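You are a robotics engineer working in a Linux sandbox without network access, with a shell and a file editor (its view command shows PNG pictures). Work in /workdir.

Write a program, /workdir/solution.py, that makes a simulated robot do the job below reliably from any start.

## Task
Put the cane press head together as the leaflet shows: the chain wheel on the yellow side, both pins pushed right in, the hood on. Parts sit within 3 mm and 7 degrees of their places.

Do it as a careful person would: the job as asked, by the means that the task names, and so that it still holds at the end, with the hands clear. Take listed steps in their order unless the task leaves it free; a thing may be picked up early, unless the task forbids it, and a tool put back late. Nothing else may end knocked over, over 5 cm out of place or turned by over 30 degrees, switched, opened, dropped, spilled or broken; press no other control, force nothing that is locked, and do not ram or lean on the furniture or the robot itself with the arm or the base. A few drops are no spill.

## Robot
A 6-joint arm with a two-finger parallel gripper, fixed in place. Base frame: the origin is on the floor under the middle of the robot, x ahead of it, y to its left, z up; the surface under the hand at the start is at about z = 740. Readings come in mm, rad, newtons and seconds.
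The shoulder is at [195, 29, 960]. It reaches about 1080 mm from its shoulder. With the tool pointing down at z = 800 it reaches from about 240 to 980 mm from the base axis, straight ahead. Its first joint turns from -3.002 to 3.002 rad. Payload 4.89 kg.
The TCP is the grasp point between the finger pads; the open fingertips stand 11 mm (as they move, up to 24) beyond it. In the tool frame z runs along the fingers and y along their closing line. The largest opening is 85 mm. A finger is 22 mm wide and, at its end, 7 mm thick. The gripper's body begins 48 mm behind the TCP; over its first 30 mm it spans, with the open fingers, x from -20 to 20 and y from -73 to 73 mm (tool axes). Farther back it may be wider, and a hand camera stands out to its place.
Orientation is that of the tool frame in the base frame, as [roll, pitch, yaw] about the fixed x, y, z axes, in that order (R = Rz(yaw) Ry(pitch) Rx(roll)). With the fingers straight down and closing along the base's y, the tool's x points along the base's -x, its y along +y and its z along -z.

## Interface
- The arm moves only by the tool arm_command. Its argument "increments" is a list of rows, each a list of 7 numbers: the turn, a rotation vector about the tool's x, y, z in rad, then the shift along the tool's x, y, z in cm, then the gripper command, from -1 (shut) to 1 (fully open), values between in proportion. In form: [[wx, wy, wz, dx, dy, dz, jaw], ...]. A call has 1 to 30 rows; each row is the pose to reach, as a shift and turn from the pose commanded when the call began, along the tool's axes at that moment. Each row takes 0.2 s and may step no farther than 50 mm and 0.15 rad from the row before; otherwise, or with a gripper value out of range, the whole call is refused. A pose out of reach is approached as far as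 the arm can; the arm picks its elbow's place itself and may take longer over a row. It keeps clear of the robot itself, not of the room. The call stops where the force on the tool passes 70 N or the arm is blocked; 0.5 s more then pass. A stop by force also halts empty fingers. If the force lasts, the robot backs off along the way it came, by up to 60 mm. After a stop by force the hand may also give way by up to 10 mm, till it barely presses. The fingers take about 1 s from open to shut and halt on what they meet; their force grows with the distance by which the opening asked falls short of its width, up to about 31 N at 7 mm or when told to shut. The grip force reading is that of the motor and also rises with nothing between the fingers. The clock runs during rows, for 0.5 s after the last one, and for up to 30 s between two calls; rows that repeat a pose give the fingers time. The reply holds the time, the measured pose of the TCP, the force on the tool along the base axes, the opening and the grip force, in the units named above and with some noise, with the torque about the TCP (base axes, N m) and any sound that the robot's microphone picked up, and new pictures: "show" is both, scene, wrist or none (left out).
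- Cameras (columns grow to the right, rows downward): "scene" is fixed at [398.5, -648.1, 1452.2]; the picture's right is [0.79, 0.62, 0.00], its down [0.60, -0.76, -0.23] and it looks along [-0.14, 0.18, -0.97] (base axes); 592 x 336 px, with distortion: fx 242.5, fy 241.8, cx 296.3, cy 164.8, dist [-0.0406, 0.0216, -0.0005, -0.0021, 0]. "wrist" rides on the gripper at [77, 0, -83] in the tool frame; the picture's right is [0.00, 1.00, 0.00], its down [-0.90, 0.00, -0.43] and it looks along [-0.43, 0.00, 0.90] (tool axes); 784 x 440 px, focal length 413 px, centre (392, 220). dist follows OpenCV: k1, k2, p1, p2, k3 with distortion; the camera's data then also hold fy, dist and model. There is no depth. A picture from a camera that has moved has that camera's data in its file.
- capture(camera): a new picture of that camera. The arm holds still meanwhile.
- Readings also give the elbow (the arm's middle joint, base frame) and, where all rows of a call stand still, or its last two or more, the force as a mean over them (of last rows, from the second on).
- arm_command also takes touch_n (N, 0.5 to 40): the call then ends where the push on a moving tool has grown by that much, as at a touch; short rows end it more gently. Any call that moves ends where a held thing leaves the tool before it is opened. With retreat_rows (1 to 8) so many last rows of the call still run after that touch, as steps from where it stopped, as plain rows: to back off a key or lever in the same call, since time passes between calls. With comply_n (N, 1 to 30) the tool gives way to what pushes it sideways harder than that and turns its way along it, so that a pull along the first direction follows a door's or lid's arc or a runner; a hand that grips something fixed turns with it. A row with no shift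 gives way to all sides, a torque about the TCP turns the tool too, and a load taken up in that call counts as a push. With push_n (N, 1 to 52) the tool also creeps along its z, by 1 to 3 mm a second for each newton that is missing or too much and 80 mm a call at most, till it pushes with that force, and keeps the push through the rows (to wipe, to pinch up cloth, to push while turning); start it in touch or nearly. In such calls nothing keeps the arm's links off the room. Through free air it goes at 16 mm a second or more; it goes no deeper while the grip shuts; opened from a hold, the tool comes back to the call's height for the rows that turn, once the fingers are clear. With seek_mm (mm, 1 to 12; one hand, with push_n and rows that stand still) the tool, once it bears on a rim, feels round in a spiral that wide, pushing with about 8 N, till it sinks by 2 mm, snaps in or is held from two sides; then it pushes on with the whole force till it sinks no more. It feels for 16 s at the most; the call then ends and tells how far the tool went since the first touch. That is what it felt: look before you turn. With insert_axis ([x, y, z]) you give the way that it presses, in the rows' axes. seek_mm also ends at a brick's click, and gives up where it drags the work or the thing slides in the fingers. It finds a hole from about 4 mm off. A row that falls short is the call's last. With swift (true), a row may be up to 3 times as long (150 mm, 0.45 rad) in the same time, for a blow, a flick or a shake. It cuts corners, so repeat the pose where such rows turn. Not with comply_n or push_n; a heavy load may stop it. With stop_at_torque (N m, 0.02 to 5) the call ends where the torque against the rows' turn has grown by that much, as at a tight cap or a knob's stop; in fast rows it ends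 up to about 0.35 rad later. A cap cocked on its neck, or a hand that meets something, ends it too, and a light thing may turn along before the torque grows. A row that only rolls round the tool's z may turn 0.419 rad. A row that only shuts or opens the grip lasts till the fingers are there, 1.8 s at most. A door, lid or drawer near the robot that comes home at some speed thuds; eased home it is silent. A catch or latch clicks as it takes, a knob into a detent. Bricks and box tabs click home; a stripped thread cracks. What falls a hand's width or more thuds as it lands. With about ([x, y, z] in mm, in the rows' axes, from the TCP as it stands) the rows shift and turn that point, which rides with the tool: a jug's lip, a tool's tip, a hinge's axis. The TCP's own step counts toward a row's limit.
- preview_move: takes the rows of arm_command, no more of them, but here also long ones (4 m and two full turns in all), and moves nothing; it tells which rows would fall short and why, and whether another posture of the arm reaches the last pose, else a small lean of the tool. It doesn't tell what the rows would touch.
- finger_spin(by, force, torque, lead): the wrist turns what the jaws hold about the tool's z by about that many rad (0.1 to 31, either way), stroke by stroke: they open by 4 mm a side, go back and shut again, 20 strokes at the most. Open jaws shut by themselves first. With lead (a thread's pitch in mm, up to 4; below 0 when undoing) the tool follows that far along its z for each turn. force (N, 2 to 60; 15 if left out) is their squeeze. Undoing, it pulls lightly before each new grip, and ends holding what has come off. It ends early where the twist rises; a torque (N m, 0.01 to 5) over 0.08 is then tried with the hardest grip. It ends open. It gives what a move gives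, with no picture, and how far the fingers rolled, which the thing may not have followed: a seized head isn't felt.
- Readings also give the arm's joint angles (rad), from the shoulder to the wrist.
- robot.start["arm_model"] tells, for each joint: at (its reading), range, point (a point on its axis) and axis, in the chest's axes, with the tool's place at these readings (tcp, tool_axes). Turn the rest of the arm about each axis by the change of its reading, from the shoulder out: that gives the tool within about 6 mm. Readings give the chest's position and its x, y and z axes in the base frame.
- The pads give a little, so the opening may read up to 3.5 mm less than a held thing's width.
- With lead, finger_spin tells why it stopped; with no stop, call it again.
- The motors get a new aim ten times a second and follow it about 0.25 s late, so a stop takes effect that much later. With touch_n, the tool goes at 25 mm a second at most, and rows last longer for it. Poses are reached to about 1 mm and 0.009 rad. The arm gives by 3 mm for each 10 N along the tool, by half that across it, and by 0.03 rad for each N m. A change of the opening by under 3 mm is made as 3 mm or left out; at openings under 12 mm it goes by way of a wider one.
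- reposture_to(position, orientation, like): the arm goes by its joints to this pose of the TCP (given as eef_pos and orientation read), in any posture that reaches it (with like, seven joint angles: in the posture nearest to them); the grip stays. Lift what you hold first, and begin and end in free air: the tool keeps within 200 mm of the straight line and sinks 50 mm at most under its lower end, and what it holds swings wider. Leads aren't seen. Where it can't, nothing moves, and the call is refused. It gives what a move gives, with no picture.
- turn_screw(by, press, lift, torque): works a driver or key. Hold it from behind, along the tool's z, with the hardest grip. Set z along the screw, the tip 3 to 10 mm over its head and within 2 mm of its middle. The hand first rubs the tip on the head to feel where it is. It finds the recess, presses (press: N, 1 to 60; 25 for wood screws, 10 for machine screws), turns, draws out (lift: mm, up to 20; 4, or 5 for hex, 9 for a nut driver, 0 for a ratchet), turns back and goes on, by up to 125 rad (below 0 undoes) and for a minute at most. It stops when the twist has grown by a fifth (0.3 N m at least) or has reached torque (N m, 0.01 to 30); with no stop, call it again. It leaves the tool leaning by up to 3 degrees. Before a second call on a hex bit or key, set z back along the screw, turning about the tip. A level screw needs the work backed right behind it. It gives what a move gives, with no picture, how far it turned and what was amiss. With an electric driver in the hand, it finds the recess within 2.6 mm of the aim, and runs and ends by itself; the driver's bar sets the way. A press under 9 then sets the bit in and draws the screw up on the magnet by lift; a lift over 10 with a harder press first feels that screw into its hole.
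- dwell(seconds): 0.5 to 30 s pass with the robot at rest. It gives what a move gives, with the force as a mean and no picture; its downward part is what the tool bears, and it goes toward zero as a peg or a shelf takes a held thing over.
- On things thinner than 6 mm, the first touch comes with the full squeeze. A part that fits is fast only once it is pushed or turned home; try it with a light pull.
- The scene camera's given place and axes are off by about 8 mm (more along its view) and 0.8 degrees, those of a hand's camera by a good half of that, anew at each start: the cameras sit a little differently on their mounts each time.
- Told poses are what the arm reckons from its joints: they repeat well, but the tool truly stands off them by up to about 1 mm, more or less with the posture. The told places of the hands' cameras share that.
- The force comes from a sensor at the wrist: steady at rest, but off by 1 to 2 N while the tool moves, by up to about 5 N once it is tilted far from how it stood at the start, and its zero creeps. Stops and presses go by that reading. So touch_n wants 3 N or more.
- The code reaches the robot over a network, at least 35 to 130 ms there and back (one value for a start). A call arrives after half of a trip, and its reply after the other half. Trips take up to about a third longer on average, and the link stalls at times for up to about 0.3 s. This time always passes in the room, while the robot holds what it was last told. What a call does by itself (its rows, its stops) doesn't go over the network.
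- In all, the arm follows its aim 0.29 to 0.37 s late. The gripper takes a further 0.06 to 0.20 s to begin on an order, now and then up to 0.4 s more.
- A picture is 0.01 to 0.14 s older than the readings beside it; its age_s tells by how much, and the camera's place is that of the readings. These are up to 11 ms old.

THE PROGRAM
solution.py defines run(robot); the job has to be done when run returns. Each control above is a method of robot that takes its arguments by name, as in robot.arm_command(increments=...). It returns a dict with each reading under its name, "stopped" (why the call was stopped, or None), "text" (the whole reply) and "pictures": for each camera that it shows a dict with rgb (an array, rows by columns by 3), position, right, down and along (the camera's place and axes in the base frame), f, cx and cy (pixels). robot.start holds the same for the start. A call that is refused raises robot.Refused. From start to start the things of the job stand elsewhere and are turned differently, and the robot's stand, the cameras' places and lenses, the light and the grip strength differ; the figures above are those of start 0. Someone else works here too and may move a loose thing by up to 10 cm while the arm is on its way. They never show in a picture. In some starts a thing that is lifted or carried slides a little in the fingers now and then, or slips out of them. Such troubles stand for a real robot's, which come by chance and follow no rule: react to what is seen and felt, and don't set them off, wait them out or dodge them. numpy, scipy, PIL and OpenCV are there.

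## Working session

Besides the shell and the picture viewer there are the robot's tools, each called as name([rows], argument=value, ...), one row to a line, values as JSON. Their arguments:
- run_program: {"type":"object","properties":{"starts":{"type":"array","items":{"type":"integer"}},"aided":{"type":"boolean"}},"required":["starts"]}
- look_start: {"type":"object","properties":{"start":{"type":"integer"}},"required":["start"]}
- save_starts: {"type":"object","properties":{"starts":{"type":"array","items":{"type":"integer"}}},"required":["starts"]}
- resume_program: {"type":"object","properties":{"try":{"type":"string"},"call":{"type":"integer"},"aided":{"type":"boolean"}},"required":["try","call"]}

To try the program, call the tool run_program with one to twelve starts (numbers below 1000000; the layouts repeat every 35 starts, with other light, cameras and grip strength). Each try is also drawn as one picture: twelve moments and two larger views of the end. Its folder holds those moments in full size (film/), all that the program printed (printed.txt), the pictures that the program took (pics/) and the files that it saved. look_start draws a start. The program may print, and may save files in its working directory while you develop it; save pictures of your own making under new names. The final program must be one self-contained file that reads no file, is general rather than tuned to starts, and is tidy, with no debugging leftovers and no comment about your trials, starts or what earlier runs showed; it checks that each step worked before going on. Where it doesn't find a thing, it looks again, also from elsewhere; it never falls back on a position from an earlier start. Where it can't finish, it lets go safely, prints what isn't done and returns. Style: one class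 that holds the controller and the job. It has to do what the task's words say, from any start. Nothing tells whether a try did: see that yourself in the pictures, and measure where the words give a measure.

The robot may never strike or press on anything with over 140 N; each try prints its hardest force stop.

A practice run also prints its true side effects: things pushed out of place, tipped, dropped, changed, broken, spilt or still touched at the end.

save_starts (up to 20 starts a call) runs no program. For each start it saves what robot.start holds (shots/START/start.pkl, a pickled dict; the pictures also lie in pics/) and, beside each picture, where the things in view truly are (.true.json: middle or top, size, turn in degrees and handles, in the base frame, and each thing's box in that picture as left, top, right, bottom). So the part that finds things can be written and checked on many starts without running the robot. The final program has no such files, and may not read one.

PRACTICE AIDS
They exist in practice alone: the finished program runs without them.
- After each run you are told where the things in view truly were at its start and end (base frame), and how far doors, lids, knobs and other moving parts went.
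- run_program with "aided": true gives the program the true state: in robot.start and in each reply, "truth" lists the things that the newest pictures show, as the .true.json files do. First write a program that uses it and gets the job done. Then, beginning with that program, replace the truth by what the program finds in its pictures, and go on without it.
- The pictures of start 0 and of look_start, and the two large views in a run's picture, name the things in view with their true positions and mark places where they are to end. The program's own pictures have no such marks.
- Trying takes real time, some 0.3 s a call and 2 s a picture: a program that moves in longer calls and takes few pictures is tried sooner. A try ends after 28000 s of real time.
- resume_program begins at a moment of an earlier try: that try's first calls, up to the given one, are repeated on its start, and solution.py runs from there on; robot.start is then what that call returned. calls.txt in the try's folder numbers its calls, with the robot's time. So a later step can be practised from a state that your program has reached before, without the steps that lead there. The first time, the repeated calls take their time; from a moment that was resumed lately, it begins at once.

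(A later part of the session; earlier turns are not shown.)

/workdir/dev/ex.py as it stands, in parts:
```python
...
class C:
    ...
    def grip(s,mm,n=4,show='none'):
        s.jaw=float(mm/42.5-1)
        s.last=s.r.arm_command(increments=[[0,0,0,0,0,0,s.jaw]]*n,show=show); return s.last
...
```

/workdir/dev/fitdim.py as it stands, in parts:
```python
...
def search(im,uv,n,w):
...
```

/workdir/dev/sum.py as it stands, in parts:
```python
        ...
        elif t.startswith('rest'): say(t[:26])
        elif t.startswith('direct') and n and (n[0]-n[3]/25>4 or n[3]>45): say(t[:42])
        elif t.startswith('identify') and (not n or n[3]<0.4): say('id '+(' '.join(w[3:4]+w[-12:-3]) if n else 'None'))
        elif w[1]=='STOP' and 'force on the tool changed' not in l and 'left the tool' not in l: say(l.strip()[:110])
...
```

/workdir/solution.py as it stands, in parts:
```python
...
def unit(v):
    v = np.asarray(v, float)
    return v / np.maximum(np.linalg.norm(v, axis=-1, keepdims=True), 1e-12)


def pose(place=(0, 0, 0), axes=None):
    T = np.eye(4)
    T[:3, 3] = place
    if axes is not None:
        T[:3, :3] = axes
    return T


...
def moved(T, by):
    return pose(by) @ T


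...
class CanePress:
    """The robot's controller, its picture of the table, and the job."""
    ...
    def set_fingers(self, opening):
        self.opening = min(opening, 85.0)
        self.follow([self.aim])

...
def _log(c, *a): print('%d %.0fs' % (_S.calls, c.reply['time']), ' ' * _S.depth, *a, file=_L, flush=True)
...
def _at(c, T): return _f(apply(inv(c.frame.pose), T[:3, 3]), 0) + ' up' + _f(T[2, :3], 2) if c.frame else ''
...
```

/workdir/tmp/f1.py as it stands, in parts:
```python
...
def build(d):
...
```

run_program(starts=[19,26,27,28,29,30,31,32,33,34,0,4], aided=true)

```text
start 19: the program ran to its end; ended at 783 s after 344 calls; force stops 0; side effects: none; picture: runs/016_start19/film.png
truly, at the start (base frame, mm): cane press frame middle [759.0, -229.0, 823.0], turned -97.0 degrees; bronze bearing middle [592.0, -198.0, 751.0], turned 37.0 degrees; bronze bearing middle [671.0, 113.0, 761.0], turned -154.0 degrees; nylon bearing middle [571.0, -131.0, 761.0], turned -173.0 degrees; nylon bearing middle [861.0, 132.0, 771.0], turned 30.0 degrees; cap bearing middle [820.0, -73.0, 763.0], turned 130.0 degrees; cap bearing middle [931.0, 197.0, 758.0], turned -147.0 degrees; juice pan middle [753.0, 181.0, 760.0], turned -80.0 degrees; locking pin middle [682.0, 29.0, 769.0], turned -88.0 degrees; locking pin middle [684.0, -31.0, 769.0], turned -88.0 degrees; drive roller middle [753.0, -524.0, 778.0], turned 1.0 degrees; plain roller middle [841.0, -520.0, 778.0], turned 1.0 degrees; roller hood middle [624.0, -539.0, 769.0], turned -107.0 degrees; cane bearing board middle [746.0, 65.0, 755.0], turned -88.0 degrees
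truly, at the end (base frame, mm): cane press frame middle [759.0, -229.0, 823.0], turned -97.0 degrees; bronze bearing middle [767.0, -169.0, 789.0], turned 83.0 degrees; bronze bearing middle [752.0, -288.0, 789.0], turned -97.0 degrees; nylon bearing middle [752.0, -289.0, 821.0], turned -97.0 degrees; nylon bearing middle [767.0, -169.0, 821.0], turned 84.0 degrees; cap bearing middle [766.0, -169.0, 860.0], turned -97.0 degrees; cap bearing middle [751.0, -288.0, 860.0], turned -97.0 degrees; juice pan middle [759.0, -229.0, 763.0], turned 83.0 degrees; locking pin middle [761.0, -168.0, 882.0], turned -97.0 degrees; locking pin middle [747.0, -287.0, 882.0], turned -97.0 degrees; drive roller middle [759.0, -231.0, 799.0], turned -7.0 degrees; plain roller middle [759.0, -229.0, 841.0], turned -7.0 degrees; roller hood middle [759.0, -229.0, 917.0], turned -96.0 degrees; cane press head leaflet middle [1037.0, -195.0, 873.0], turned -86.0 degrees; cane roller board middle [741.0, -522.0, 759.0], turned -89.0 degrees; cane bearing board middle [746.0, 65.0, 755.0], turned -88.0 degrees
Setback: the cap bearing slipped out of the fingers.
The press head is assembled.
cpu 87 calls 344

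start 26: the program ran to its end; ended at 589 s after 276 calls; force stops 0; side effects: none; picture: runs/016_start26/film.png
truly, at the start (base frame, mm): cane press frame middle [680.0, -70.0, 823.0], turned -90.0 degrees; bronze bearing middle [783.0, -68.0, 751.0], turned 131.0 degrees; bronze bearing middle [547.0, 28.0, 751.0], turned -84.0 degrees; nylon bearing middle [813.0, 196.0, 761.0], turned 48.0 degrees; nylon bearing middle [762.0, 74.0, 771.0], turned 106.0 degrees; cap bearing middle [707.0, 240.0, 768.0], turned 82.0 degrees; cap bearing middle [823.0, 274.0, 758.0], turned 27.0 degrees; juice pan middle [644.0, 373.0, 756.0], turned 43.0 degrees; locking pin middle [572.0, 174.0, 769.0], turned -94.0 degrees; locking pin middle [568.0, 114.0, 769.0], turned -94.0 degrees; drive roller middle [661.0, -333.0, 778.0], turned -1.0 degrees; plain roller middle [749.0, -331.0, 778.0], turned -1.0 degrees; roller hood middle [526.0, -244.0, 769.0], turned -50.0 degrees; cane bearing board middle [639.0, 204.0, 755.0], turned -94.0 degrees
truly, at the end (base frame, mm): cane press frame middle [680.0, -70.0, 823.0], turned -90.0 degrees; bronze bearing middle [680.0, -130.0, 789.0], turned -90.0 degrees; nylon bearing middle [680.0, -10.0, 821.0], turned 90.0 degrees; nylon bearing middle [680.0, -130.0, 821.0], turned 90.0 degrees; cap bearing middle [680.0, -130.0, 860.0], turned 90.0 degrees; juice pan middle [681.0, -69.0, 763.0], turned 89.0 degrees; locking pin middle [675.0, -10.0, 882.0], turned -90.0 degrees; locking pin middle [675.0, -130.0, 882.0], turned -90.0 degrees; drive roller middle [680.0, -72.0, 799.0], turned 0.0 degrees; plain roller middle [680.0, -70.0, 841.0], turned 180.0 degrees; roller hood middle [679.0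, -70.0, 917.0], turned -90.0 degrees; cane roller board middle [648.0, -330.0, 759.0], turned -91.0 degrees; cane press head leaflet middle [960.0, -85.0, 873.0], turned -90.0 degrees; cane bearing board middle [639.0, 204.0, 755.0], turned -94.0 degrees
The press head is assembled.
cpu 58 calls 276

start 27: the program ran to its end; ended at 670 s after 317 calls; force stops 0; side effects: none; picture: runs/016_start27/film.png
truly, at the start (base frame, mm): cane press frame middle [346.0, -724.0, 823.0], turned -134.0 degrees; bronze bearing middle [597.0, -442.0, 761.0], turned -36.0 degrees; bronze bearing middle [522.0, -380.0, 761.0], turned -10.0 degrees; nylon bearing middle [750.0, -534.0, 761.0], turned -146.0 degrees; nylon bearing middle [439.0, -818.0, 761.0], turned -174.0 degrees; cap bearing middle [394.0, -407.0, 753.0], turned -77.0 degrees; cap bearing middle [354.0, -451.0, 757.0], turned -172.0 degrees; juice pan middle [654.0, -482.0, 758.0], turned -152.0 degrees; locking pin middle [445.0, -520.0, 769.0], turned -135.0 degrees; locking pin middle [402.0, -562.0, 769.0], turned -135.0 degrees; drive roller middle [155.0, -922.0, 778.0], turned -45.0 degrees; roller hood middle [125.0, -794.0, 769.0], turned -106.0 degrees; cane bearing board middle [515.0, -541.0, 755.0], turned -135.0 degrees
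truly, at the end (base frame, mm): cane press frame middle [346.0, -724.0, 823.0], turned -134.0 degrees; bronze bearing middle [304.0, -768.0, 789.0], turned -135.0 degrees; bronze bearing middle [387.0, -680.0, 789.0], turned -133.0 degrees; nylon bearing middle [386.0, -681.0, 821.0], turned -133.0 degrees; nylon bearing middle [304.0, -768.0, 821.0], turned -133.0 degrees; cap bearing middle [386.0, -680.0, 860.0], turned 46.0 degrees; cap bearing middle [303.0, -767.0, 860.0], turned -133.0 degrees; juice pan middle [345.0, -724.0, 763.0], turned -134.0 degrees; locking pin middle [384.0, -677.0, 882.0], turned -134.0 degrees; locking pin middle [301.0, -764.0, 882.0], turned -134.0 degrees; drive roller middle [344.0, -726.0, 799.0], turned 137.0 degrees; plain roller middle [345.0, -724.0, 841.0], turned -43.0 degrees; roller hood middle [345.0, -724.0, 917.0], turned -134.0 degrees; cane bearing board middle [515.0, -542.0, 755.0], turned -135.0 degrees; cane roller board middle [149.0, -912.0, 759.0], turned -135.0 degrees; cane press head leaflet middle [558.0, -925.0, 873.0], turned -141.0 degrees
The press head is assembled.
cpu 63 calls 317

start 28: the program ran to its end; ended at 664 s after 303 calls; force stops 0; side effects: none; picture: runs/016_start28/film.png
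truly, at the start (base frame, mm): cane press frame middle [685.0, 359.0, 823.0], turned -49.0 degrees; bronze bearing middle [601.0, 472.0, 757.0], turned -147.0 degrees; bronze bearing middle [397.0, 706.0, 751.0], turned -19.0 degrees; nylon bearing middle [544.0, 646.0, 771.0], turned -149.0 degrees; nylon bearing middle [504.0, 354.0, 761.0], turned 12.0 degrees; cap bearing middle [540.0, 729.0, 753.0], turned 41.0 degrees; cap bearing middle [456.0, 681.0, 768.0], turned 53.0 degrees; juice pan middle [543.0, 544.0, 760.0], turned 41.0 degrees; locking pin middle [438.0, 460.0, 769.0], turned -45.0 degrees; locking pin middle [480.0, 418.0, 769.0], turned -45.0 degrees; drive roller middle [851.0, 155.0, 778.0], turned 45.0 degrees; plain roller middle [912.0, 219.0, 778.0], turned 45.0 degrees; roller hood middle [783.0, 53.0, 769.0], turned 26.0 degrees; cane bearing board middle [460.0, 530.0, 755.0], turned -45.0 degrees
truly, at the end (base frame, mm): cane press frame middle [685.0, 359.0, 823.0], turned -49.0 degrees; bronze bearing middle [724.0, 313.0, 789.0], turned -49.0 degrees; bronze bearing middle [646.0, 404.0, 789.0], turned -49.0 degrees; nylon bearing middle [646.0, 404.0, 821.0], turned -49.0 degrees; nylon bearing middle [724.0, 313.0, 821.0], turned 130.0 degrees; cap bearing middle [724.0, 313.0, 860.0], turned 131.0 degrees; cap bearing middle [646.0, 404.0, 860.0], turned 131.0 degrees; juice pan middle [685.0, 359.0, 763.0], turned -48.0 degrees; locking pin middle [720.0, 310.0, 882.0], turned -49.0 degrees; locking pin middle [642.0, 401.0, 882.0], turned -49.0 degrees; drive roller middle [686.0, 357.0, 799.0], turned 41.0 degrees; plain roller middle [686.0, 359.0, 841.0], turned -139.0 degrees; roller hood middle [685.0, 358.0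, 917.0], turned 131.0 degrees; cane roller board middle [841.0, 148.0, 759.0], turned -45.0 degrees; cane press head leaflet middle [847.0, 588.0, 873.0], turned -46.0 degrees; cane bearing board middle [460.0, 530.0, 755.0], turned -45.0 degrees
The press head is assembled.
cpu 62 calls 303

start 29: the program ran to its end; ended at 734 s after 346 calls; force stops 0; side effects: none; picture: runs/016_start29/film.png
truly, at the start (base frame, mm): cane press frame middle [642.0, 413.0, 823.0], turned -54.0 degrees; bronze bearing middle [297.0, 553.0, 761.0], turned 88.0 degrees; bronze bearing middle [525.0, 351.0, 751.0], turned 106.0 degrees; nylon bearing middle [406.0, 675.0, 771.0], turned -79.0 degrees; nylon bearing middle [430.0, 809.0, 761.0], turned -173.0 degrees; cap bearing middle [472.0, 386.0, 758.0], turned 84.0 degrees; cap bearing middle [461.0, 697.0, 768.0], turned -72.0 degrees; juice pan middle [307.0, 685.0, 755.0], turned 70.0 degrees; locking pin middle [438.0, 531.0, 769.0], turned -45.0 degrees; locking pin middle [480.0, 488.0, 769.0], turned -45.0 degrees; drive roller middle [851.0, 225.0, 778.0], turned 45.0 degrees; plain roller middle [912.0, 289.0, 778.0], turned 45.0 degrees; roller hood middle [706.0, 192.0, 769.0], turned 170.0 degrees
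truly, at the end (base frame, mm): cane press frame middle [642.0, 413.0, 823.0], turned -54.0 degrees; bronze bearing middle [677.0, 364.0, 789.0], turned 126.0 degrees; nylon bearing middle [607.0, 462.0, 821.0], turned -54.0 degrees; nylon bearing middle [677.0, 365.0, 821.0], turned -54.0 degrees; cap bearing middle [606.0, 462.0, 860.0], turned 126.0 degrees; cap bearing middle [677.0, 364.0, 860.0], turned -54.0 degrees; juice pan middle [641.0, 413.0, 763.0], turned -54.0 degrees; locking pin middle [602.0, 459.0, 882.0], turned -54.0 degrees; locking pin middle [673.0, 361.0, 882.0], turned -54.0 degrees; drive roller middle [643.0, 411.0, 799.0], turned 36.0 degrees; plain roller middle [642.0, 413.0, 841.0], turned -144.0 degrees; roller hood middle [641.0, 413.0, 917.0], turned 126.0 degrees; cane roller board middle [841.0, 219.0, 759.0], turned -45.0 degrees; cane press head leaflet middle [849.0, 617.0, 873.0], turned -40.0 degrees; cane bearing board middle [460.0, 601.0, 755.0], turned -45.0 degrees
Setback: the pan slipped out of the fingers.
Setback: the cap bearing slipped out of the fingers.
The press head is assembled.
cpu 86 calls 346

start 30: the program ran to its end; ended at 924 s after 416 calls; force stops 0; side effects: none; picture: runs/016_start30/film.png
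truly, at the start (base frame, mm): cane press frame middle [762.0, -310.0, 823.0], turned -94.0 degrees; bronze bearing middle [520.0, -160.0, 751.0], turned -102.0 degrees; bronze bearing middle [547.0, -217.0, 751.0], turned 125.0 degrees; nylon bearing middle [877.0, -24.0, 753.0], turned 124.0 degrees; nylon bearing middle [820.0, -71.0, 771.0], turned 83.0 degrees; cap bearing middle [706.0, 107.0, 757.0], turned -21.0 degrees; cap bearing middle [796.0, 105.0, 758.0], turned 176.0 degrees; juice pan middle [552.0, 68.0, 760.0], turned -54.0 degrees; locking pin middle [635.0, -84.0, 769.0], turned -90.0 degrees; locking pin middle [635.0, -144.0, 769.0], turned -90.0 degrees; drive roller middle [713.0, -573.0, 778.0], turned -2.0 degrees; plain roller middle [801.0, -573.0, 778.0], turned -2.0 degrees; roller hood middle [596.0, -639.0, 769.0], turned -75.0 degrees; cane bearing board middle [700.0, -50.0, 755.0], turned -90.0 degrees
truly, at the end (base frame, mm): cane press frame middle [762.0, -310.0, 823.0], turned -94.0 degrees; bronze bearing middle [758.0, -370.0, 789.0], turned -94.0 degrees; bronze bearing middle [766.0, -250.0, 789.0], turned 86.0 degrees; nylon bearing middle [766.0, -249.0, 821.0], turned 86.0 degrees; nylon bearing middle [758.0, -370.0, 821.0], turned 86.0 degrees; cap bearing middle [757.0, -370.0, 860.0], turned -94.0 degrees; cap bearing middle [766.0, -250.0, 860.0], turned 86.0 degrees; juice pan middle [763.0, -311.0, 763.0], turned 86.0 degrees; locking pin middle [761.0, -250.0, 882.0], turned -94.0 degrees; locking pin middle [753.0, -369.0, 882.0], turned -94.0 degrees; drive roller middle [761.0, -313.0, 799.0], turned -4.0 degrees; plain roller middle [762.0, -310.0, 841.0], turned -4.0 degrees; roller hood middle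 [761.0, -310.0, 917.0], turned -94.0 degrees; cane press head leaflet middle [1018.0, -328.0, 873.0], turned -96.0 degrees; cane roller board middle [702.0, -570.0, 759.0], turned -92.0 degrees; cane bearing board middle [700.0, -50.0, 755.0], turned -90.0 degrees
Setback: the pan slipped out of the fingers.
Setback: the cap bearing slipped out of the fingers.
The press head is assembled.
cpu 93 calls 416

start 31: the program ran to its end; ended at 646 s after 312 calls; force stops 0; side effects: none; picture: runs/016_start31/film.png
truly, at the start (base frame, mm): cane press frame middle [517.0, -628.0, 823.0], turned -130.0 degrees; bronze bearing middle [710.0, -527.0, 761.0], turned 108.0 degrees; bronze bearing middle [624.0, -536.0, 761.0], turned -126.0 degrees; nylon bearing middle [445.0, -443.0, 761.0], turned -104.0 degrees; nylon bearing middle [569.0, -284.0, 771.0], turned -149.0 degrees; cap bearing middle [800.0, -490.0, 758.0], turned 126.0 degrees; cap bearing middle [826.0, -340.0, 758.0], turned -3.0 degrees; juice pan middle [696.0, -205.0, 759.0], turned -22.0 degrees; locking pin middle [598.0, -355.0, 769.0], turned -141.0 degrees; locking pin middle [552.0, -393.0, 769.0], turned -141.0 degrees; drive roller middle [271.0, -795.0, 778.0], turned -41.0 degrees; plain roller middle [339.0, -851.0, 778.0], turned -41.0 degrees; roller hood middle [267.0, -643.0, 769.0], turned -138.0 degrees
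truly, at the end (base frame, mm): cane press frame middle [517.0, -628.0, 823.0], turned -130.0 degrees; bronze bearing middle [556.0, -583.0, 789.0], turned 49.0 degrees; bronze bearing middle [478.0, -674.0, 789.0], turned -131.0 degrees; nylon bearing middle [556.0, -582.0, 821.0], turned -131.0 degrees; cap bearing middle [555.0, -582.0, 860.0], turned 50.0 degrees; cap bearing middle [478.0, -674.0, 860.0], turned -130.0 degrees; juice pan middle [517.0, -628.0, 763.0], turned 50.0 degrees; locking pin middle [552.0, -579.0, 882.0], turned -130.0 degrees; locking pin middle [474.0, -670.0, 882.0], turned -130.0 degrees; drive roller middle [515.0, -630.0, 799.0], turned -41.0 degrees; plain roller middle [517.0, -628.0, 841.0], turned 140.0 degrees; roller hood middle [516.0, -628.0, 917.0], turned -130.0 degrees; cane press head leaflet middle [683.0, -806.0, 873.0], turned -138.0 degrees; cane roller board middle [264.0, -786.0, 759.0], turned -131.0 degrees; cane bearing board middle [667.0, -384.0, 755.0], turned -141.0 degrees
Setback: the hood slipped out of the fingers.
The press head is assembled.
cpu 64 calls 312

start 32: the program ran to its end; ended at 592 s after 275 calls; force stops 0; side effects: none; picture: runs/016_start32/film.png
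truly, at the start (base frame, mm): cane press frame middle [846.0, -202.0, 823.0], turned -95.0 degrees; bronze bearing middle [686.0, -211.0, 751.0], turned -98.0 degrees; bronze bearing middle [730.0, -158.0, 751.0], turned -138.0 degrees; nylon bearing middle [909.0, 212.0, 761.0], turned 125.0 degrees; cap bearing middle [942.0, 120.0, 768.0], turned -151.0 degrees; cap bearing middle [909.0, 0.0, 768.0], turned 14.0 degrees; juice pan middle [717.0, 152.0, 760.0], turned -149.0 degrees; locking pin middle [775.0, 41.0, 769.0], turned -97.0 degrees; locking pin middle [768.0, -18.0, 769.0], turned -97.0 degrees; drive roller middle [836.0, -484.0, 778.0], turned -2.0 degrees; plain roller middle [924.0, -485.0, 778.0], turned -2.0 degrees; roller hood middle [740.0, -537.0, 769.0], turned -83.0 degrees
truly, at the end (base frame, mm): cane press frame middle [846.0, -202.0, 823.0], turned -95.0 degrees; bronze bearing middle [841.0, -262.0, 789.0], turned -95.0 degrees; bronze bearing middle [852.0, -143.0, 789.0], turned -95.0 degrees; nylon bearing middle [841.0, -261.0, 821.0], turned 85.0 degrees; nylon bearing middle [852.0, -143.0, 821.0], turned -95.0 degrees; cap bearing middle [841.0, -262.0, 860.0], turned -95.0 degrees; cap bearing middle [852.0, -143.0, 860.0], turned 85.0 degrees; juice pan middle [847.0, -202.0, 763.0], turned -94.0 degrees; locking pin middle [846.0, -141.0, 882.0], turned -95.0 degrees; locking pin middle [836.0, -262.0, 882.0], turned -95.0 degrees; drive roller middle [847.0, -205.0, 799.0], turned 175.0 degrees; plain roller middle [846.0, -202.0, 841.0], turned -5.0 degrees; roller hood middle [845.0, -203.0, 917.0], turned -95.0 degrees; cane roller board middle [824.0, -481.0, 759.0], turned -92.0 degrees; cane bearing board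 middle [844.0, 68.0, 755.0], turned -97.0 degrees
The press head is assembled.
cpu 55 calls 275

start 33: the program ran to its end; ended at 757 s after 353 calls; force stops 0; side effects: none; picture: runs/016_start33/film.png
truly, at the start (base frame, mm): cane press frame middle [794.0, -361.0, 823.0], turned -85.0 degrees; bronze bearing middle [676.0, -363.0, 751.0], turned 48.0 degrees; bronze bearing middle [830.0, -6.0, 761.0], turned 113.0 degrees; nylon bearing middle [675.0, 61.0, 761.0], turned -91.0 degrees; nylon bearing middle [778.0, -178.0, 771.0], turned 90.0 degrees; cap bearing middle [583.0, -45.0, 758.0], turned -95.0 degrees; cap bearing middle [903.0, 56.0, 758.0], turned 155.0 degrees; juice pan middle [685.0, -41.0, 760.0], turned -90.0 degrees; locking pin middle [690.0, -141.0, 769.0], turned -90.0 degrees; locking pin middle [690.0, -201.0, 769.0], turned -90.0 degrees; drive roller middle [756.0, -647.0, 778.0], turned 1.0 degrees; plain roller middle [844.0, -642.0, 778.0], turned 1.0 degrees; roller hood middle [630.0, -562.0, 769.0], turned 38.0 degrees; cane bearing board middle [755.0, -106.0, 755.0], turned -90.0 degrees
truly, at the end (base frame, mm): cane press frame middle [794.0, -361.0, 823.0], turned -85.0 degrees; bronze bearing middle [789.0, -301.0, 789.0], turned 95.0 degrees; bronze bearing middle [799.0, -421.0, 789.0], turned 93.0 degrees; nylon bearing middle [789.0, -301.0, 821.0], turned -85.0 degrees; nylon bearing middle [798.0, -420.0, 821.0], turned 95.0 degrees; cap bearing middle [798.0, -421.0, 860.0], turned -85.0 degrees; cap bearing middle [788.0, -300.0, 860.0], turned 95.0 degrees; juice pan middle [794.0, -362.0, 763.0], turned -85.0 degrees; locking pin middle [784.0, -301.0, 882.0], turned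 -86.0 degrees; locking pin middle [794.0, -421.0, 882.0], turned -85.0 degrees; drive roller middle [794.0, -363.0, 799.0], turned -175.0 degrees; plain roller middle [793.0, -361.0, 841.0], turned 5.0 degrees; roller hood middle [793.0, -360.0, 917.0], turned 95.0 degrees; cane press head leaflet middle [1024.0, -353.0, 873.0], turned -88.0 degrees; cane bearing board middle [755.0, -106.0, 755.0], turned -90.0 degrees; cane roller board middle [744.0, -645.0, 759.0], turned -89.0 degrees
Setback: the pan sits askew in the fingers.
Setback: the hood slipped out of the fingers.
The press head is assembled.
cpu 80 calls 353

start 34: the program ran to its end; ended at 715 s after 331 calls; force stops 0; side effects: none; picture: runs/016_start34/film.png
truly, at the start (base frame, mm): cane press frame middle [556.0, -504.0, 823.0], turned -121.0 degrees; bronze bearing middle [842.0, -238.0, 761.0], turned -1.0 degrees; bronze bearing middle [922.0, -233.0, 756.0], turned 179.0 degrees; nylon bearing middle [570.0, -324.0, 753.0], turned 148.0 degrees; nylon bearing middle [743.0, -492.0, 757.0], turned 158.0 degrees; cap bearing middle [870.0, -191.0, 758.0], turned 38.0 degrees; cap bearing middle [913.0, -356.0, 763.0], turned -132.0 degrees; juice pan middle [730.0, -149.0, 760.0], turned -24.0 degrees; locking pin middle [684.0, -267.0, 769.0], turned -132.0 degrees; locking pin middle [645.0, -312.0, 769.0], turned -132.0 degrees; drive roller middle [357.0, -707.0, 778.0], turned -46.0 degrees; plain roller middle [421.0, -769.0, 778.0], turned -46.0 degrees; roller hood middle [239.0, -635.0, 769.0], turned 77.0 degrees; cane roller board middle [351.0, -698.0, 759.0], turned -136.0 degrees
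truly, at the end (base frame, mm): cane press frame middle [556.0, -504.0, 823.0], turned -121.0 degrees; bronze bearing middle [525.0, -555.0, 789.0], turned -122.0 degrees; bronze bearing middle [587.0, -453.0, 789.0], turned -122.0 degrees; nylon bearing middle [587.0, -452.0, 821.0], turned 59.0 degrees; nylon bearing middle [525.0, -556.0, 821.0], turned 59.0 degrees; cap bearing middle [587.0, -453.0, 860.0], turned 59.0 degrees; cap bearing middle [524.0, -556.0, 860.0], turned -121.0 degrees; juice pan middle [555.0, -505.0, 763.0], turned 59.0 degrees; locking pin middle [582.0, -450.0, 882.0], turned -121.0 degrees; locking pin middle [520.0, -553.0, 882.0], turned -121.0 degrees; drive roller middle [555.0, -506.0, 799.0], turned -31.0 degrees; plain roller middle [556.0, -505.0, 841.0], turned 149.0 degrees; roller hood middle [555.0, -504.0, 917.0], turned 59.0 degrees; cane roller board middle [351.0, -697.0, 759.0], turned -136.0 degrees; cane press head leaflet middle [769.0, -719.0, 873.0], turned -144.0 degrees
The press head is assembled.
cpu 65 calls 331

start 0: the program ran to its end; ended at 607 s after 275 calls; force stops 0; side effects: none; picture: runs/016_start0/film.png
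truly, at the start (base frame, mm): cane press frame middle [388.0, -555.0, 823.0], turned -130.0 degrees; bronze bearing middle [217.0, -450.0, 751.0], turned -66.0 degrees; bronze bearing middle [499.0, -437.0, 761.0], turned -90.0 degrees; nylon bearing middle [583.0, -411.0, 771.0], turned 103.0 degrees; nylon bearing middle [305.0, -316.0, 761.0], turned -17.0 degrees; cap bearing middle [723.0, -261.0, 758.0], turned -161.0 degrees; cap bearing middle [643.0, -295.0, 768.0], turned 96.0 degrees; juice pan middle [511.0, -174.0, 760.0], turned -88.0 degrees; locking pin middle [460.0, -296.0, 769.0], turned -135.0 degrees; locking pin middle [418.0, -339.0, 769.0], turned -135.0 degrees; drive roller middle [142.0, -727.0, 778.0], turned -42.0 degrees; plain roller middle [208.0, -785.0, 778.0], turned -42.0 degrees; roller hood middle [114.0, -582.0, 769.0], turned 31.0 degrees; cane bearing board middle [530.0, -318.0, 755.0], turned -135.0 degrees
truly, at the end (base frame, mm): cane press frame middle [388.0, -555.0, 823.0], turned -130.0 degrees; bronze bearing middle [426.0, -509.0, 789.0], turned -129.0 degrees; bronze bearing middle [350.0, -601.0, 789.0], turned -132.0 degrees; nylon bearing middle [427.0, -509.0, 821.0], turned 50.0 degrees; nylon bearing middle [349.0, -601.0, 821.0], turned -130.0 degrees; cap bearing middle [349.0, -600.0, 860.0], turned -130.0 degrees; cap bearing middle [426.0, -509.0, 860.0], turned 50.0 degrees; juice pan middle [388.0, -555.0, 763.0], turned 50.0 degrees; locking pin middle [423.0, -505.0, 882.0], turned -130.0 degrees; locking pin middle [346.0, -597.0, 882.0], turned -130.0 degrees; drive roller middle [386.0, -557.0, 799.0], turned -40.0 degrees; plain roller middle [388.0, -555.0, 841.0], turned 140.0 degrees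; roller hood middle [387.0, -554.0, 917.0], turned 49.0 degrees; cane press head leaflet middle [537.0, -755.0, 873.0], turned -132.0 degrees; cane roller board middle [135.0, -718.0, 759.0], turned -132.0 degrees; cane bearing board middle [530.0, -318.0, 755.0], turned -135.0 degrees
The press head is assembled.
cpu 54 calls 275

start 4: the program ran to its end; ended at 815 s after 394 calls; force stops 0; side effects: none; picture: runs/016_start4/film.png
truly, at the start (base frame, mm): cane press frame middle [743.0, 211.0, 823.0], turned -56.0 degrees; bronze bearing middle [439.0, 255.0, 758.0], turned 171.0 degrees; bronze bearing middle [528.0, 154.0, 751.0], turned 85.0 degrees; nylon bearing middle [584.0, 532.0, 771.0], turned -82.0 degrees; nylon bearing middle [453.0, 531.0, 753.0], turned -155.0 degrees; cap bearing middle [391.0, 496.0, 758.0], turned -154.0 degrees; cap bearing middle [384.0, 334.0, 768.0], turned 145.0 degrees; juice pan middle [472.0, 396.0, 760.0], turned -137.0 degrees; locking pin middle [509.0, 319.0, 769.0], turned -45.0 degrees; locking pin middle [551.0, 276.0, 769.0], turned -45.0 degrees; drive roller middle [930.0, 3.0, 778.0], turned 44.0 degrees; plain roller middle [992.0, 66.0, 778.0], turned 44.0 degrees; roller hood middle [796.0, -69.0, 769.0], turned 144.0 degrees; cane bearing board middle [530.0, 389.0, 755.0], turned -45.0 degrees
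truly, at the end (base frame, mm): cane press frame middle [743.0, 211.0, 823.0], turned -56.0 degrees; bronze bearing middle [777.0, 161.0, 789.0], turned 125.0 degrees; bronze bearing middle [709.0, 260.0, 789.0], turned 125.0 degrees; nylon bearing middle [777.0, 160.0, 821.0], turned -56.0 degrees; nylon bearing middle [709.0, 260.0, 821.0], turned -55.0 degrees; cap bearing middle [709.0, 261.0, 860.0], turned -56.0 degrees; cap bearing middle [776.0, 161.0, 860.0], turned 124.0 degrees; juice pan middle [744.0, 211.0, 763.0], turned 125.0 degrees; locking pin middle [705.0, 258.0, 882.0], turned -56.0 degrees; locking pin middle [773.0, 159.0, 882.0], turned -56.0 degrees; drive roller middle [744.0, 208.0, 799.0], turned 34.0 degrees; plain roller middle [743.0, 210.0, 841.0], turned 34.0 degrees; roller hood middle [743.0, 211.0, 917.0], turned 125.0 degrees; cane bearing board middle [530.0, 389.0, 755.0], turned -45.0 degrees; cane press head leaflet middle [931.0, 433.0, 873.0], turned -57.0 degrees; cane roller board middle [920.0, -3.0, 759.0], turned -46.0 degrees
Setback: the pan slipped out of the fingers.
Setback: the bronze bearing slipped out of the fingers.
Setback: the nylon bearing slipped out of the fingers.
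The press head is assembled.
cpu 104 calls 394
```

```bash
cd /workdir; export OMP_NUM_THREADS=1 OPENBLAS_NUM_THREADS=1; sed -i 's/n\[3\]<0.4/n[3]<0.36/; s/(n\[0\]-n\[3\]\/25>4 or n\[3\]>45)/(n[0]-n[3]\/25>4 or n[3]>56)/' dev/sum.py; python dev/sum.py '016*'
```

```text
016_start26 true off [1.5 0.  0.  0.6 0.  0.  0.5 0.  0.  0.8 0.8 1. ]
   161 plain : hand [0.7, 0.8, 4.1] tilt 0 err[0 1 1] tilt90 | 221 pin cp: hand [0.2, -0.2, 0.1] tilt 3 err[1 0 1] tilt87 | 275 hood c: seat [0.6 1.1 -1.1 0.6 -0.5 0.2]
016_start32 true off [1.1 0.2 1.3 1.5 0.8 1.3 0.5 0.2 1.3 1.  1.1 1.4]
   200 cap be: hand [-0.4, -0.8, 2.5] tilt -0 err[1 1 -1] tilt1 | 254 pin cp: seat [-0.1 0.6 -1.4 0.0 0.1 0.2]
016_start0 true off [0.4 0.5 0.5 0.8 0.5 0.5 0.5 1.1 0.5 1.2 1.2 1.4]
   
016_start31 true off [0.4 0.3 0.7 0.8 0.7 0.3 0.5 0.3 0.9 1.  0.8 1. ]
   121 nylon : hand [-0.5, 0.4, 2.3] tilt -1 err[-1 1 -0] tilt1 | 182 cap be: hand [-1.8, 0.4, 3.5] tilt -2 err[-1 2 -1] tilt3 | 267 hood c: hood slipped
016_start28 true off [0.4 0.7 0.5 0.7 0.7 0.5 1.1 0.7 0.5 1.  0.8 1. ]
   51 bronze: direct cost 5.3 lean 5/25 short 59 open 41 | 172 cap be: rest cost 1.1 lean 0/0[-52 | 186 cap be: rest cost 2.7 lean 29/60[- | 282 pin cp: seat [0.1 0.6 -1.4 0.1 0.3 0.3]
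016_start27 true off [1.1 0.8 0.7 0.8 0.8 1.5 1.1 1.6 1.5 0.8 0.8 1. ]
   47 pan cp: seat [-2.0 -0.5 0.7 0.5 -0.2 0.3] | 47 pan cp: reseat | 71 bronze: hand [-2.8, -0.9, 2.0] tilt -1 err[1 2 -2] tilt1 | 91 bronze: hand [-2.5, -0.5, 1.8] tilt -2 err[1 1 -2] tilt1 | 186 cap be: rest cost 4.1 lean 30/59[- | 208 cap be: hand [-1.1, -0.7, 2.5] tilt 0 err[1 2 -2] tilt1 | 220 cap be: rest cost 2.7 lean 29/60[-
016_start34 true off [1.5 0.3 0.3 0.5 0.7 0.7 1.1 1.1 0.3 1.  1.2 1. ]
   71 bronze: rest cost 1.5 lean 4/29[-5 | 125 nylon : direct cost 6.0 lean 55/35 short 21 open 4 | 125 nylon : rest cost 2.4 lean 55/34[- | 159 nylon : rest cost 1.8 lean 0/0[-50 | 173 nylon : rest cost 2.5 lean 30/60[- | 256 cap be: hand [-0.4, -0.8, 2.4] tilt 1 err[1 2 -2] tilt2
016_start33 true off [1.1 0.2 0.2 0.6 1.2 0.2 1.1 0.9 1.7 0.8 1.  1.4]
   39 pan cp: hand [-2.1, 0.1, -1.6] tilt -7 err[2 0 4] tilt3 | 39 pan cp: pan sits askew in fingers | 243 cap be: hand [-1.7, -0.3, 3.0] tilt -3 err[1 2 -1] tilt2 | 307 hood c: hood slipped
016_start29 true off [1.1 0.6 0.6 0.6 0.6 0.6 0.5 0.6 0.8 1.  1.1 1. ]
   37 pan cp: pan slipped | 73 pan cp: hand [-2.5, -0.3, 0.9] tilt -0 err[2 -0 1] tilt1 | 114 bronze: hand [-0.1, -1.0, 3.1] tilt -1 err[1 1 0] tilt2 | 155 nylon : hand [0.5, -0.6, 3.5] tilt -3 err[2 0 1] tilt3 | 214 cap be: cap bearing slipped | 251 cap be: hand [-0.3, -0.9, 2.8] tilt -1 err[2 1 -0] tilt1 | 345 hood c: seat [-0.8 -1.2 -1.3 -0.5 0.2 0.3]
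016_start19 true off [0.4 0.6 0.9 0.6 0.5 0.9 0.5 1.  0.5 1.3 1.2 0. ]
   164 plain : hand [1.9, -0.3, 6.6] tilt -0 err[0 -1 -6] tilt90 | 204 cap be: cap bearing slipped | 232 cap be: rest cost 2.5 lean 7/7[-38 | 247 cap be: direct cost 5.2 lean 55/35 short 4 open 41 | 247 cap be: rest cost 1.9 lean 55/35[-
016_start4 true off [1.1 0.5 0.6 1.3 1.5 0.6 1.1 1.  0.5 0.9 0.8 0. ]
   37 pan cp: pan slipped | 113 bronze: bronze bearing slipped | 201 nylon : rest cost 2.6 lean 30/60[- | 207 nylon : nylon bearing slipped | 236 nylon : rest cost 2.6 lean 30/60[-
016_start30 true off [1.5 0.2 0.2 1.2 0.2 1.2 0.5 0.9 0.2 1.  0.8 1. ]
   37 pan cp: pan slipped | 166 nylon : rest cost 1.9 lean 0/0[-46 | 180 nylon : rest cost 2.5 lean 29/59[- | 235 cap be: direct cost 4.8 lean 55/35 short 4 open 41 | 235 cap be: rest cost 2.0 lean 55/35[- | 256 cap be: cap bearing slipped | 284 cap be: rest cost 3.0 lean 8/30[-4 | 299 cap be: rest cost 2.5 lean 29/60[- | 321 cap be: hand [-0.9, -0.2, 3.4] tilt -2 err[-0 1 -0] tilt3
```

View /workdir/runs/016_start33/film.png

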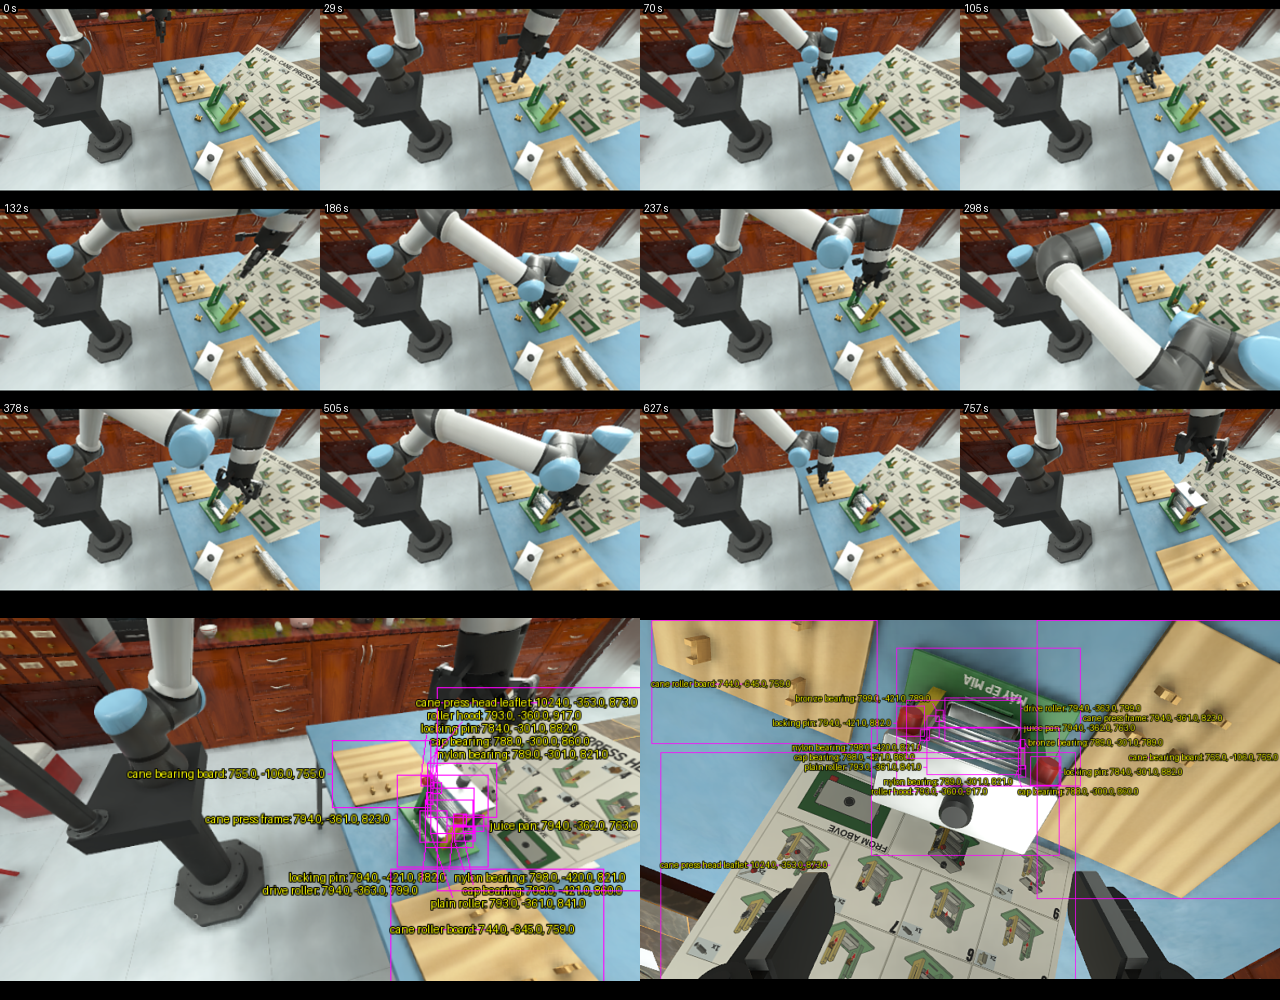

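```bash
cd /workdir; export OMP_NUM_THREADS=1 OPENBLAS_NUM_THREADS=1; cat > dev/slips.py <<'E'
import sys,re,glob
for p in sys.argv[1:]:
  for f in sorted(glob.glob(f'/workdir/runs/{p}/trace.txt')):
    L=open(f).read().split('\n'); last={}
    for i,l in enumerate(L):
        m=re.search(r'identify (\w+).*?(\[-?\d+ -?\d+ -?\d+\]) up',l)
        if m: last[m[1]]=m[2]
        m=re.search(r'RAISE the (\w+).* (slipped|has been moved|failed|isn.t where)',l) if 'grip on' not in l else re.search(r'grip on the (\w+).* (failed)',l)
        if m:
            nxt=next((x for x in L[i:] if 'locate '+m[1] in x),'')
            print(f.split('/')[-2],l.split()[0],m[1],m[2],last.get(m[1]),'->',re.sub(r'.*locate \D+','',nxt))
E
python dev/slips.py '01[2-6]*'
```

```text
012_start10 53 bronze has been moved [-389 -139 21] -> 
012_start3 67 bronze isn't where [2 -124 11] -> 
012_start7 139 nylon slipped [-243 29 32] -> 
012_start9 74 pan has been moved [-435 -64 16] -> 0.66 [-490 -50 9] up[-0.01 0.00 1.00]
013_start11 278 frame has been moved None -> 
013_start13 288 frame has been moved None -> 
013_start2 58 bronze slipped [-372 210 11] -> 0.31 [-377 204 12] up[0.34 0.94 -0.04] | 0.31 [-461 97 15] up[0.00 0.92 -0.40]
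013_start3 152 nylon slipped [-123 56 18] -> 0.58 [-441 -15 21] up[0.01 0.00 1.00]
013_start3 323 frame has been moved None -> 
013_start5 273 frame has been moved None -> 
013_start7 58 bronze slipped [-61 -217 11] -> 0.65 [-61 -216 11] up[-0.01 0.00 1.00] | 0.64 [-374 28 21] up[-0.00 -0.01 1.00]
013_start7 155 nylon slipped [-243 28 31] -> 0.69 [-391 -37 31] up[0.00 -0.01 -1.00] | 0.65 [-238 36 31] up[0.00 -0.00 1.00]
013_start7 191 nylon slipped [-390 -37 31] -> 0.63 [-238 36 31] up[-0.00 -0.00 -1.00] | 0.63 [-290 -55 31] up[0.00 -0.00 -1.00]
013_start7 230 nylon slipped [-238 37 31] -> 0.64 [-290 -55 31] up[0.00 0.00 -1.00] | 0.61 [-120 -39 13] up[-1.00 -0.01 -0.00]
015_start16 33 pan has been moved [-410 -135 20] -> 0.58 [-487 -137 10] up[0.00 0.01 1.00]
015_start16 122 bronze slipped [99 -159 11] -> 0.63 [50 -190 11] up[0.00 0.01 1.00]
015_start16 157 bronze slipped [50 -190 10] -> 0.63 [34 -180 12] up[-1.00 0.00 0.01]
015_start16 326 cap slipped [-229 -42 28] -> 0.75 [-206 -50 22] up[-1.00 0.01 0.00]
015_start18 84 bronze isn't where [-480 -98 11] -> 0.29 [-391 181 20] up[0.43 0.90 0.01]
015_start18 121 bronze slipped [-393 189 10] -> 0.64 [-484 -14 10] up[-0.02 0.01 1.00]
015_start18 215 nylon failed [-167 100 31] -> 0.65 [-217 108 31] up[-0.00 -0.00 1.00]
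015_start20 82 bronze isn't where [-118 -174 11] -> 0.37 [-288 -199 18] up[-0.34 0.92 -0.18]
015_start21 185 cap slipped [-136 -247 18] -> 0.67 [-106 -146 17] up[-0.01 0.01 -1.00] | 0.58 [-235 -10 28] up[-0.01 -0.01 1.00]
015_start23 36 pan failed [-342 -155 20] -> 0.61 [-326 -128 20] up[0.00 -0.06 1.00]
016_start19 204 cap slipped [-162 42 23] -> 0.59 [-126 44 17] up[-0.00 1.00 0.01]
016_start29 37 pan slipped [-417 -110 16] -> 0.72 [-418 -101 15] up[-0.04 -0.13 0.99]
016_start29 214 cap slipped [-79 -152 18] -> 0.59 [-336 22 28] up[0.01 0.00 1.00] | 0.56 [-60 -154 18] up[0.00 -0.00 1.00]
016_start30 37 pan slipped [-362 -235 20] -> 0.68 [-303 -150 20] up[0.00 0.01 1.00]
016_start30 256 cap slipped [-440 -138 18] -> 0.73 [-117 21 18] up[-0.93 0.37 -0.01] | 0.59 [-417 5 18] up[0.00 -0.01 1.00]
016_start31 267 hood slipped [173 -181 28] -> 0.57 [173 -182 27] up[-0.00 -0.01 1.00]
016_start33 307 hood slipped [189 -180 27] -> 0.59 [187 -181 29] up[-0.00 -0.00 1.00]
016_start4 37 pan slipped [-306 -119 20] -> 0.65 [-289 -120 19] up[0.00 -0.03 1.00]
016_start4 113 bronze slipped [-75 -210 11] -> 0.65 [-70 -202 11] up[-0.00 0.01 1.00]
016_start4 207 nylon slipped [-428 -59 13] -> 0.58 [-427 -68 12] up[-1.00 0.00 -0.00]
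```

```bash
cd /workdir; cat dev/build.sh; cat > dev/force.py <<'E'

# ======================================================================= forced drops (not shipped)
_rng = None; _dropped = {}
_FORCE = FORCE_PLAN
_insert, _travel = CanePress.insert, CanePress.travel
def _ins(c, step):
    global _rng
    _rng = _rng or np.random.default_rng(int(abs(c.robot.start['eef_pos'][0] * 100 + c.frame.pose[0, 3])))
    k = [s is step for s in c.steps].index(True); c._drop = None
    if k in _FORCE and k not in _dropped: _dropped[k] = 1; c._drop = _FORCE[k]
    return _insert(c, step)
def _trav(c, T):
    if getattr(c, '_drop', None) and c.held:
        lo, hi = c._drop; c._drop = None
        d = (c.aim - T)[:3, 3] * (1, 1, 0); far = min(np.linalg.norm(d), _rng.uniform(lo, hi))
        S = moved(T, unit(d) * far)
        if lo > 900: S = c.aim
        else: _travel(c, S)
        _log(c, 'FORCED DROP', c.held.kind.name, _at(c, c.held.pose))
        c.set_fingers(min(85, c.held.grip.width + 12)); c.set_fingers(0)
    return _travel(c, T)
CanePress.insert, CanePress.travel = _ins, _trav
E
cat > dev/buildf.sh <<'E'
#!/bin/sh
cd /workdir; dev/build.sh; sed "s/FORCE_PLAN/$1/" dev/force.py >> solution.py
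E
chmod +x dev/buildf.sh; dev/buildf.sh "{1: (10, 70), 4: (10, 70), 7: (10, 70)}"; tail -25 solution.py | head -5
```

```text
#!/bin/sh
cd /workdir; cat src/*.py > solution.py; [ "$1" = final ] || cat dev/trace.py >> solution.py; python -m pyflakes solution.py 2>/dev/null; python -c "import ast;ast.parse(open('/workdir/solution.py').read())"
    try: _run(_Robot(robot))
    finally:
        print('cpu %d calls %d' % (_tm.process_time(), _S.calls)); _pk.dump(dict(start=robot.start, events=_EV), open('events.pkl', 'wb'))

# ======================================================================= forced drops (not shipped)
```

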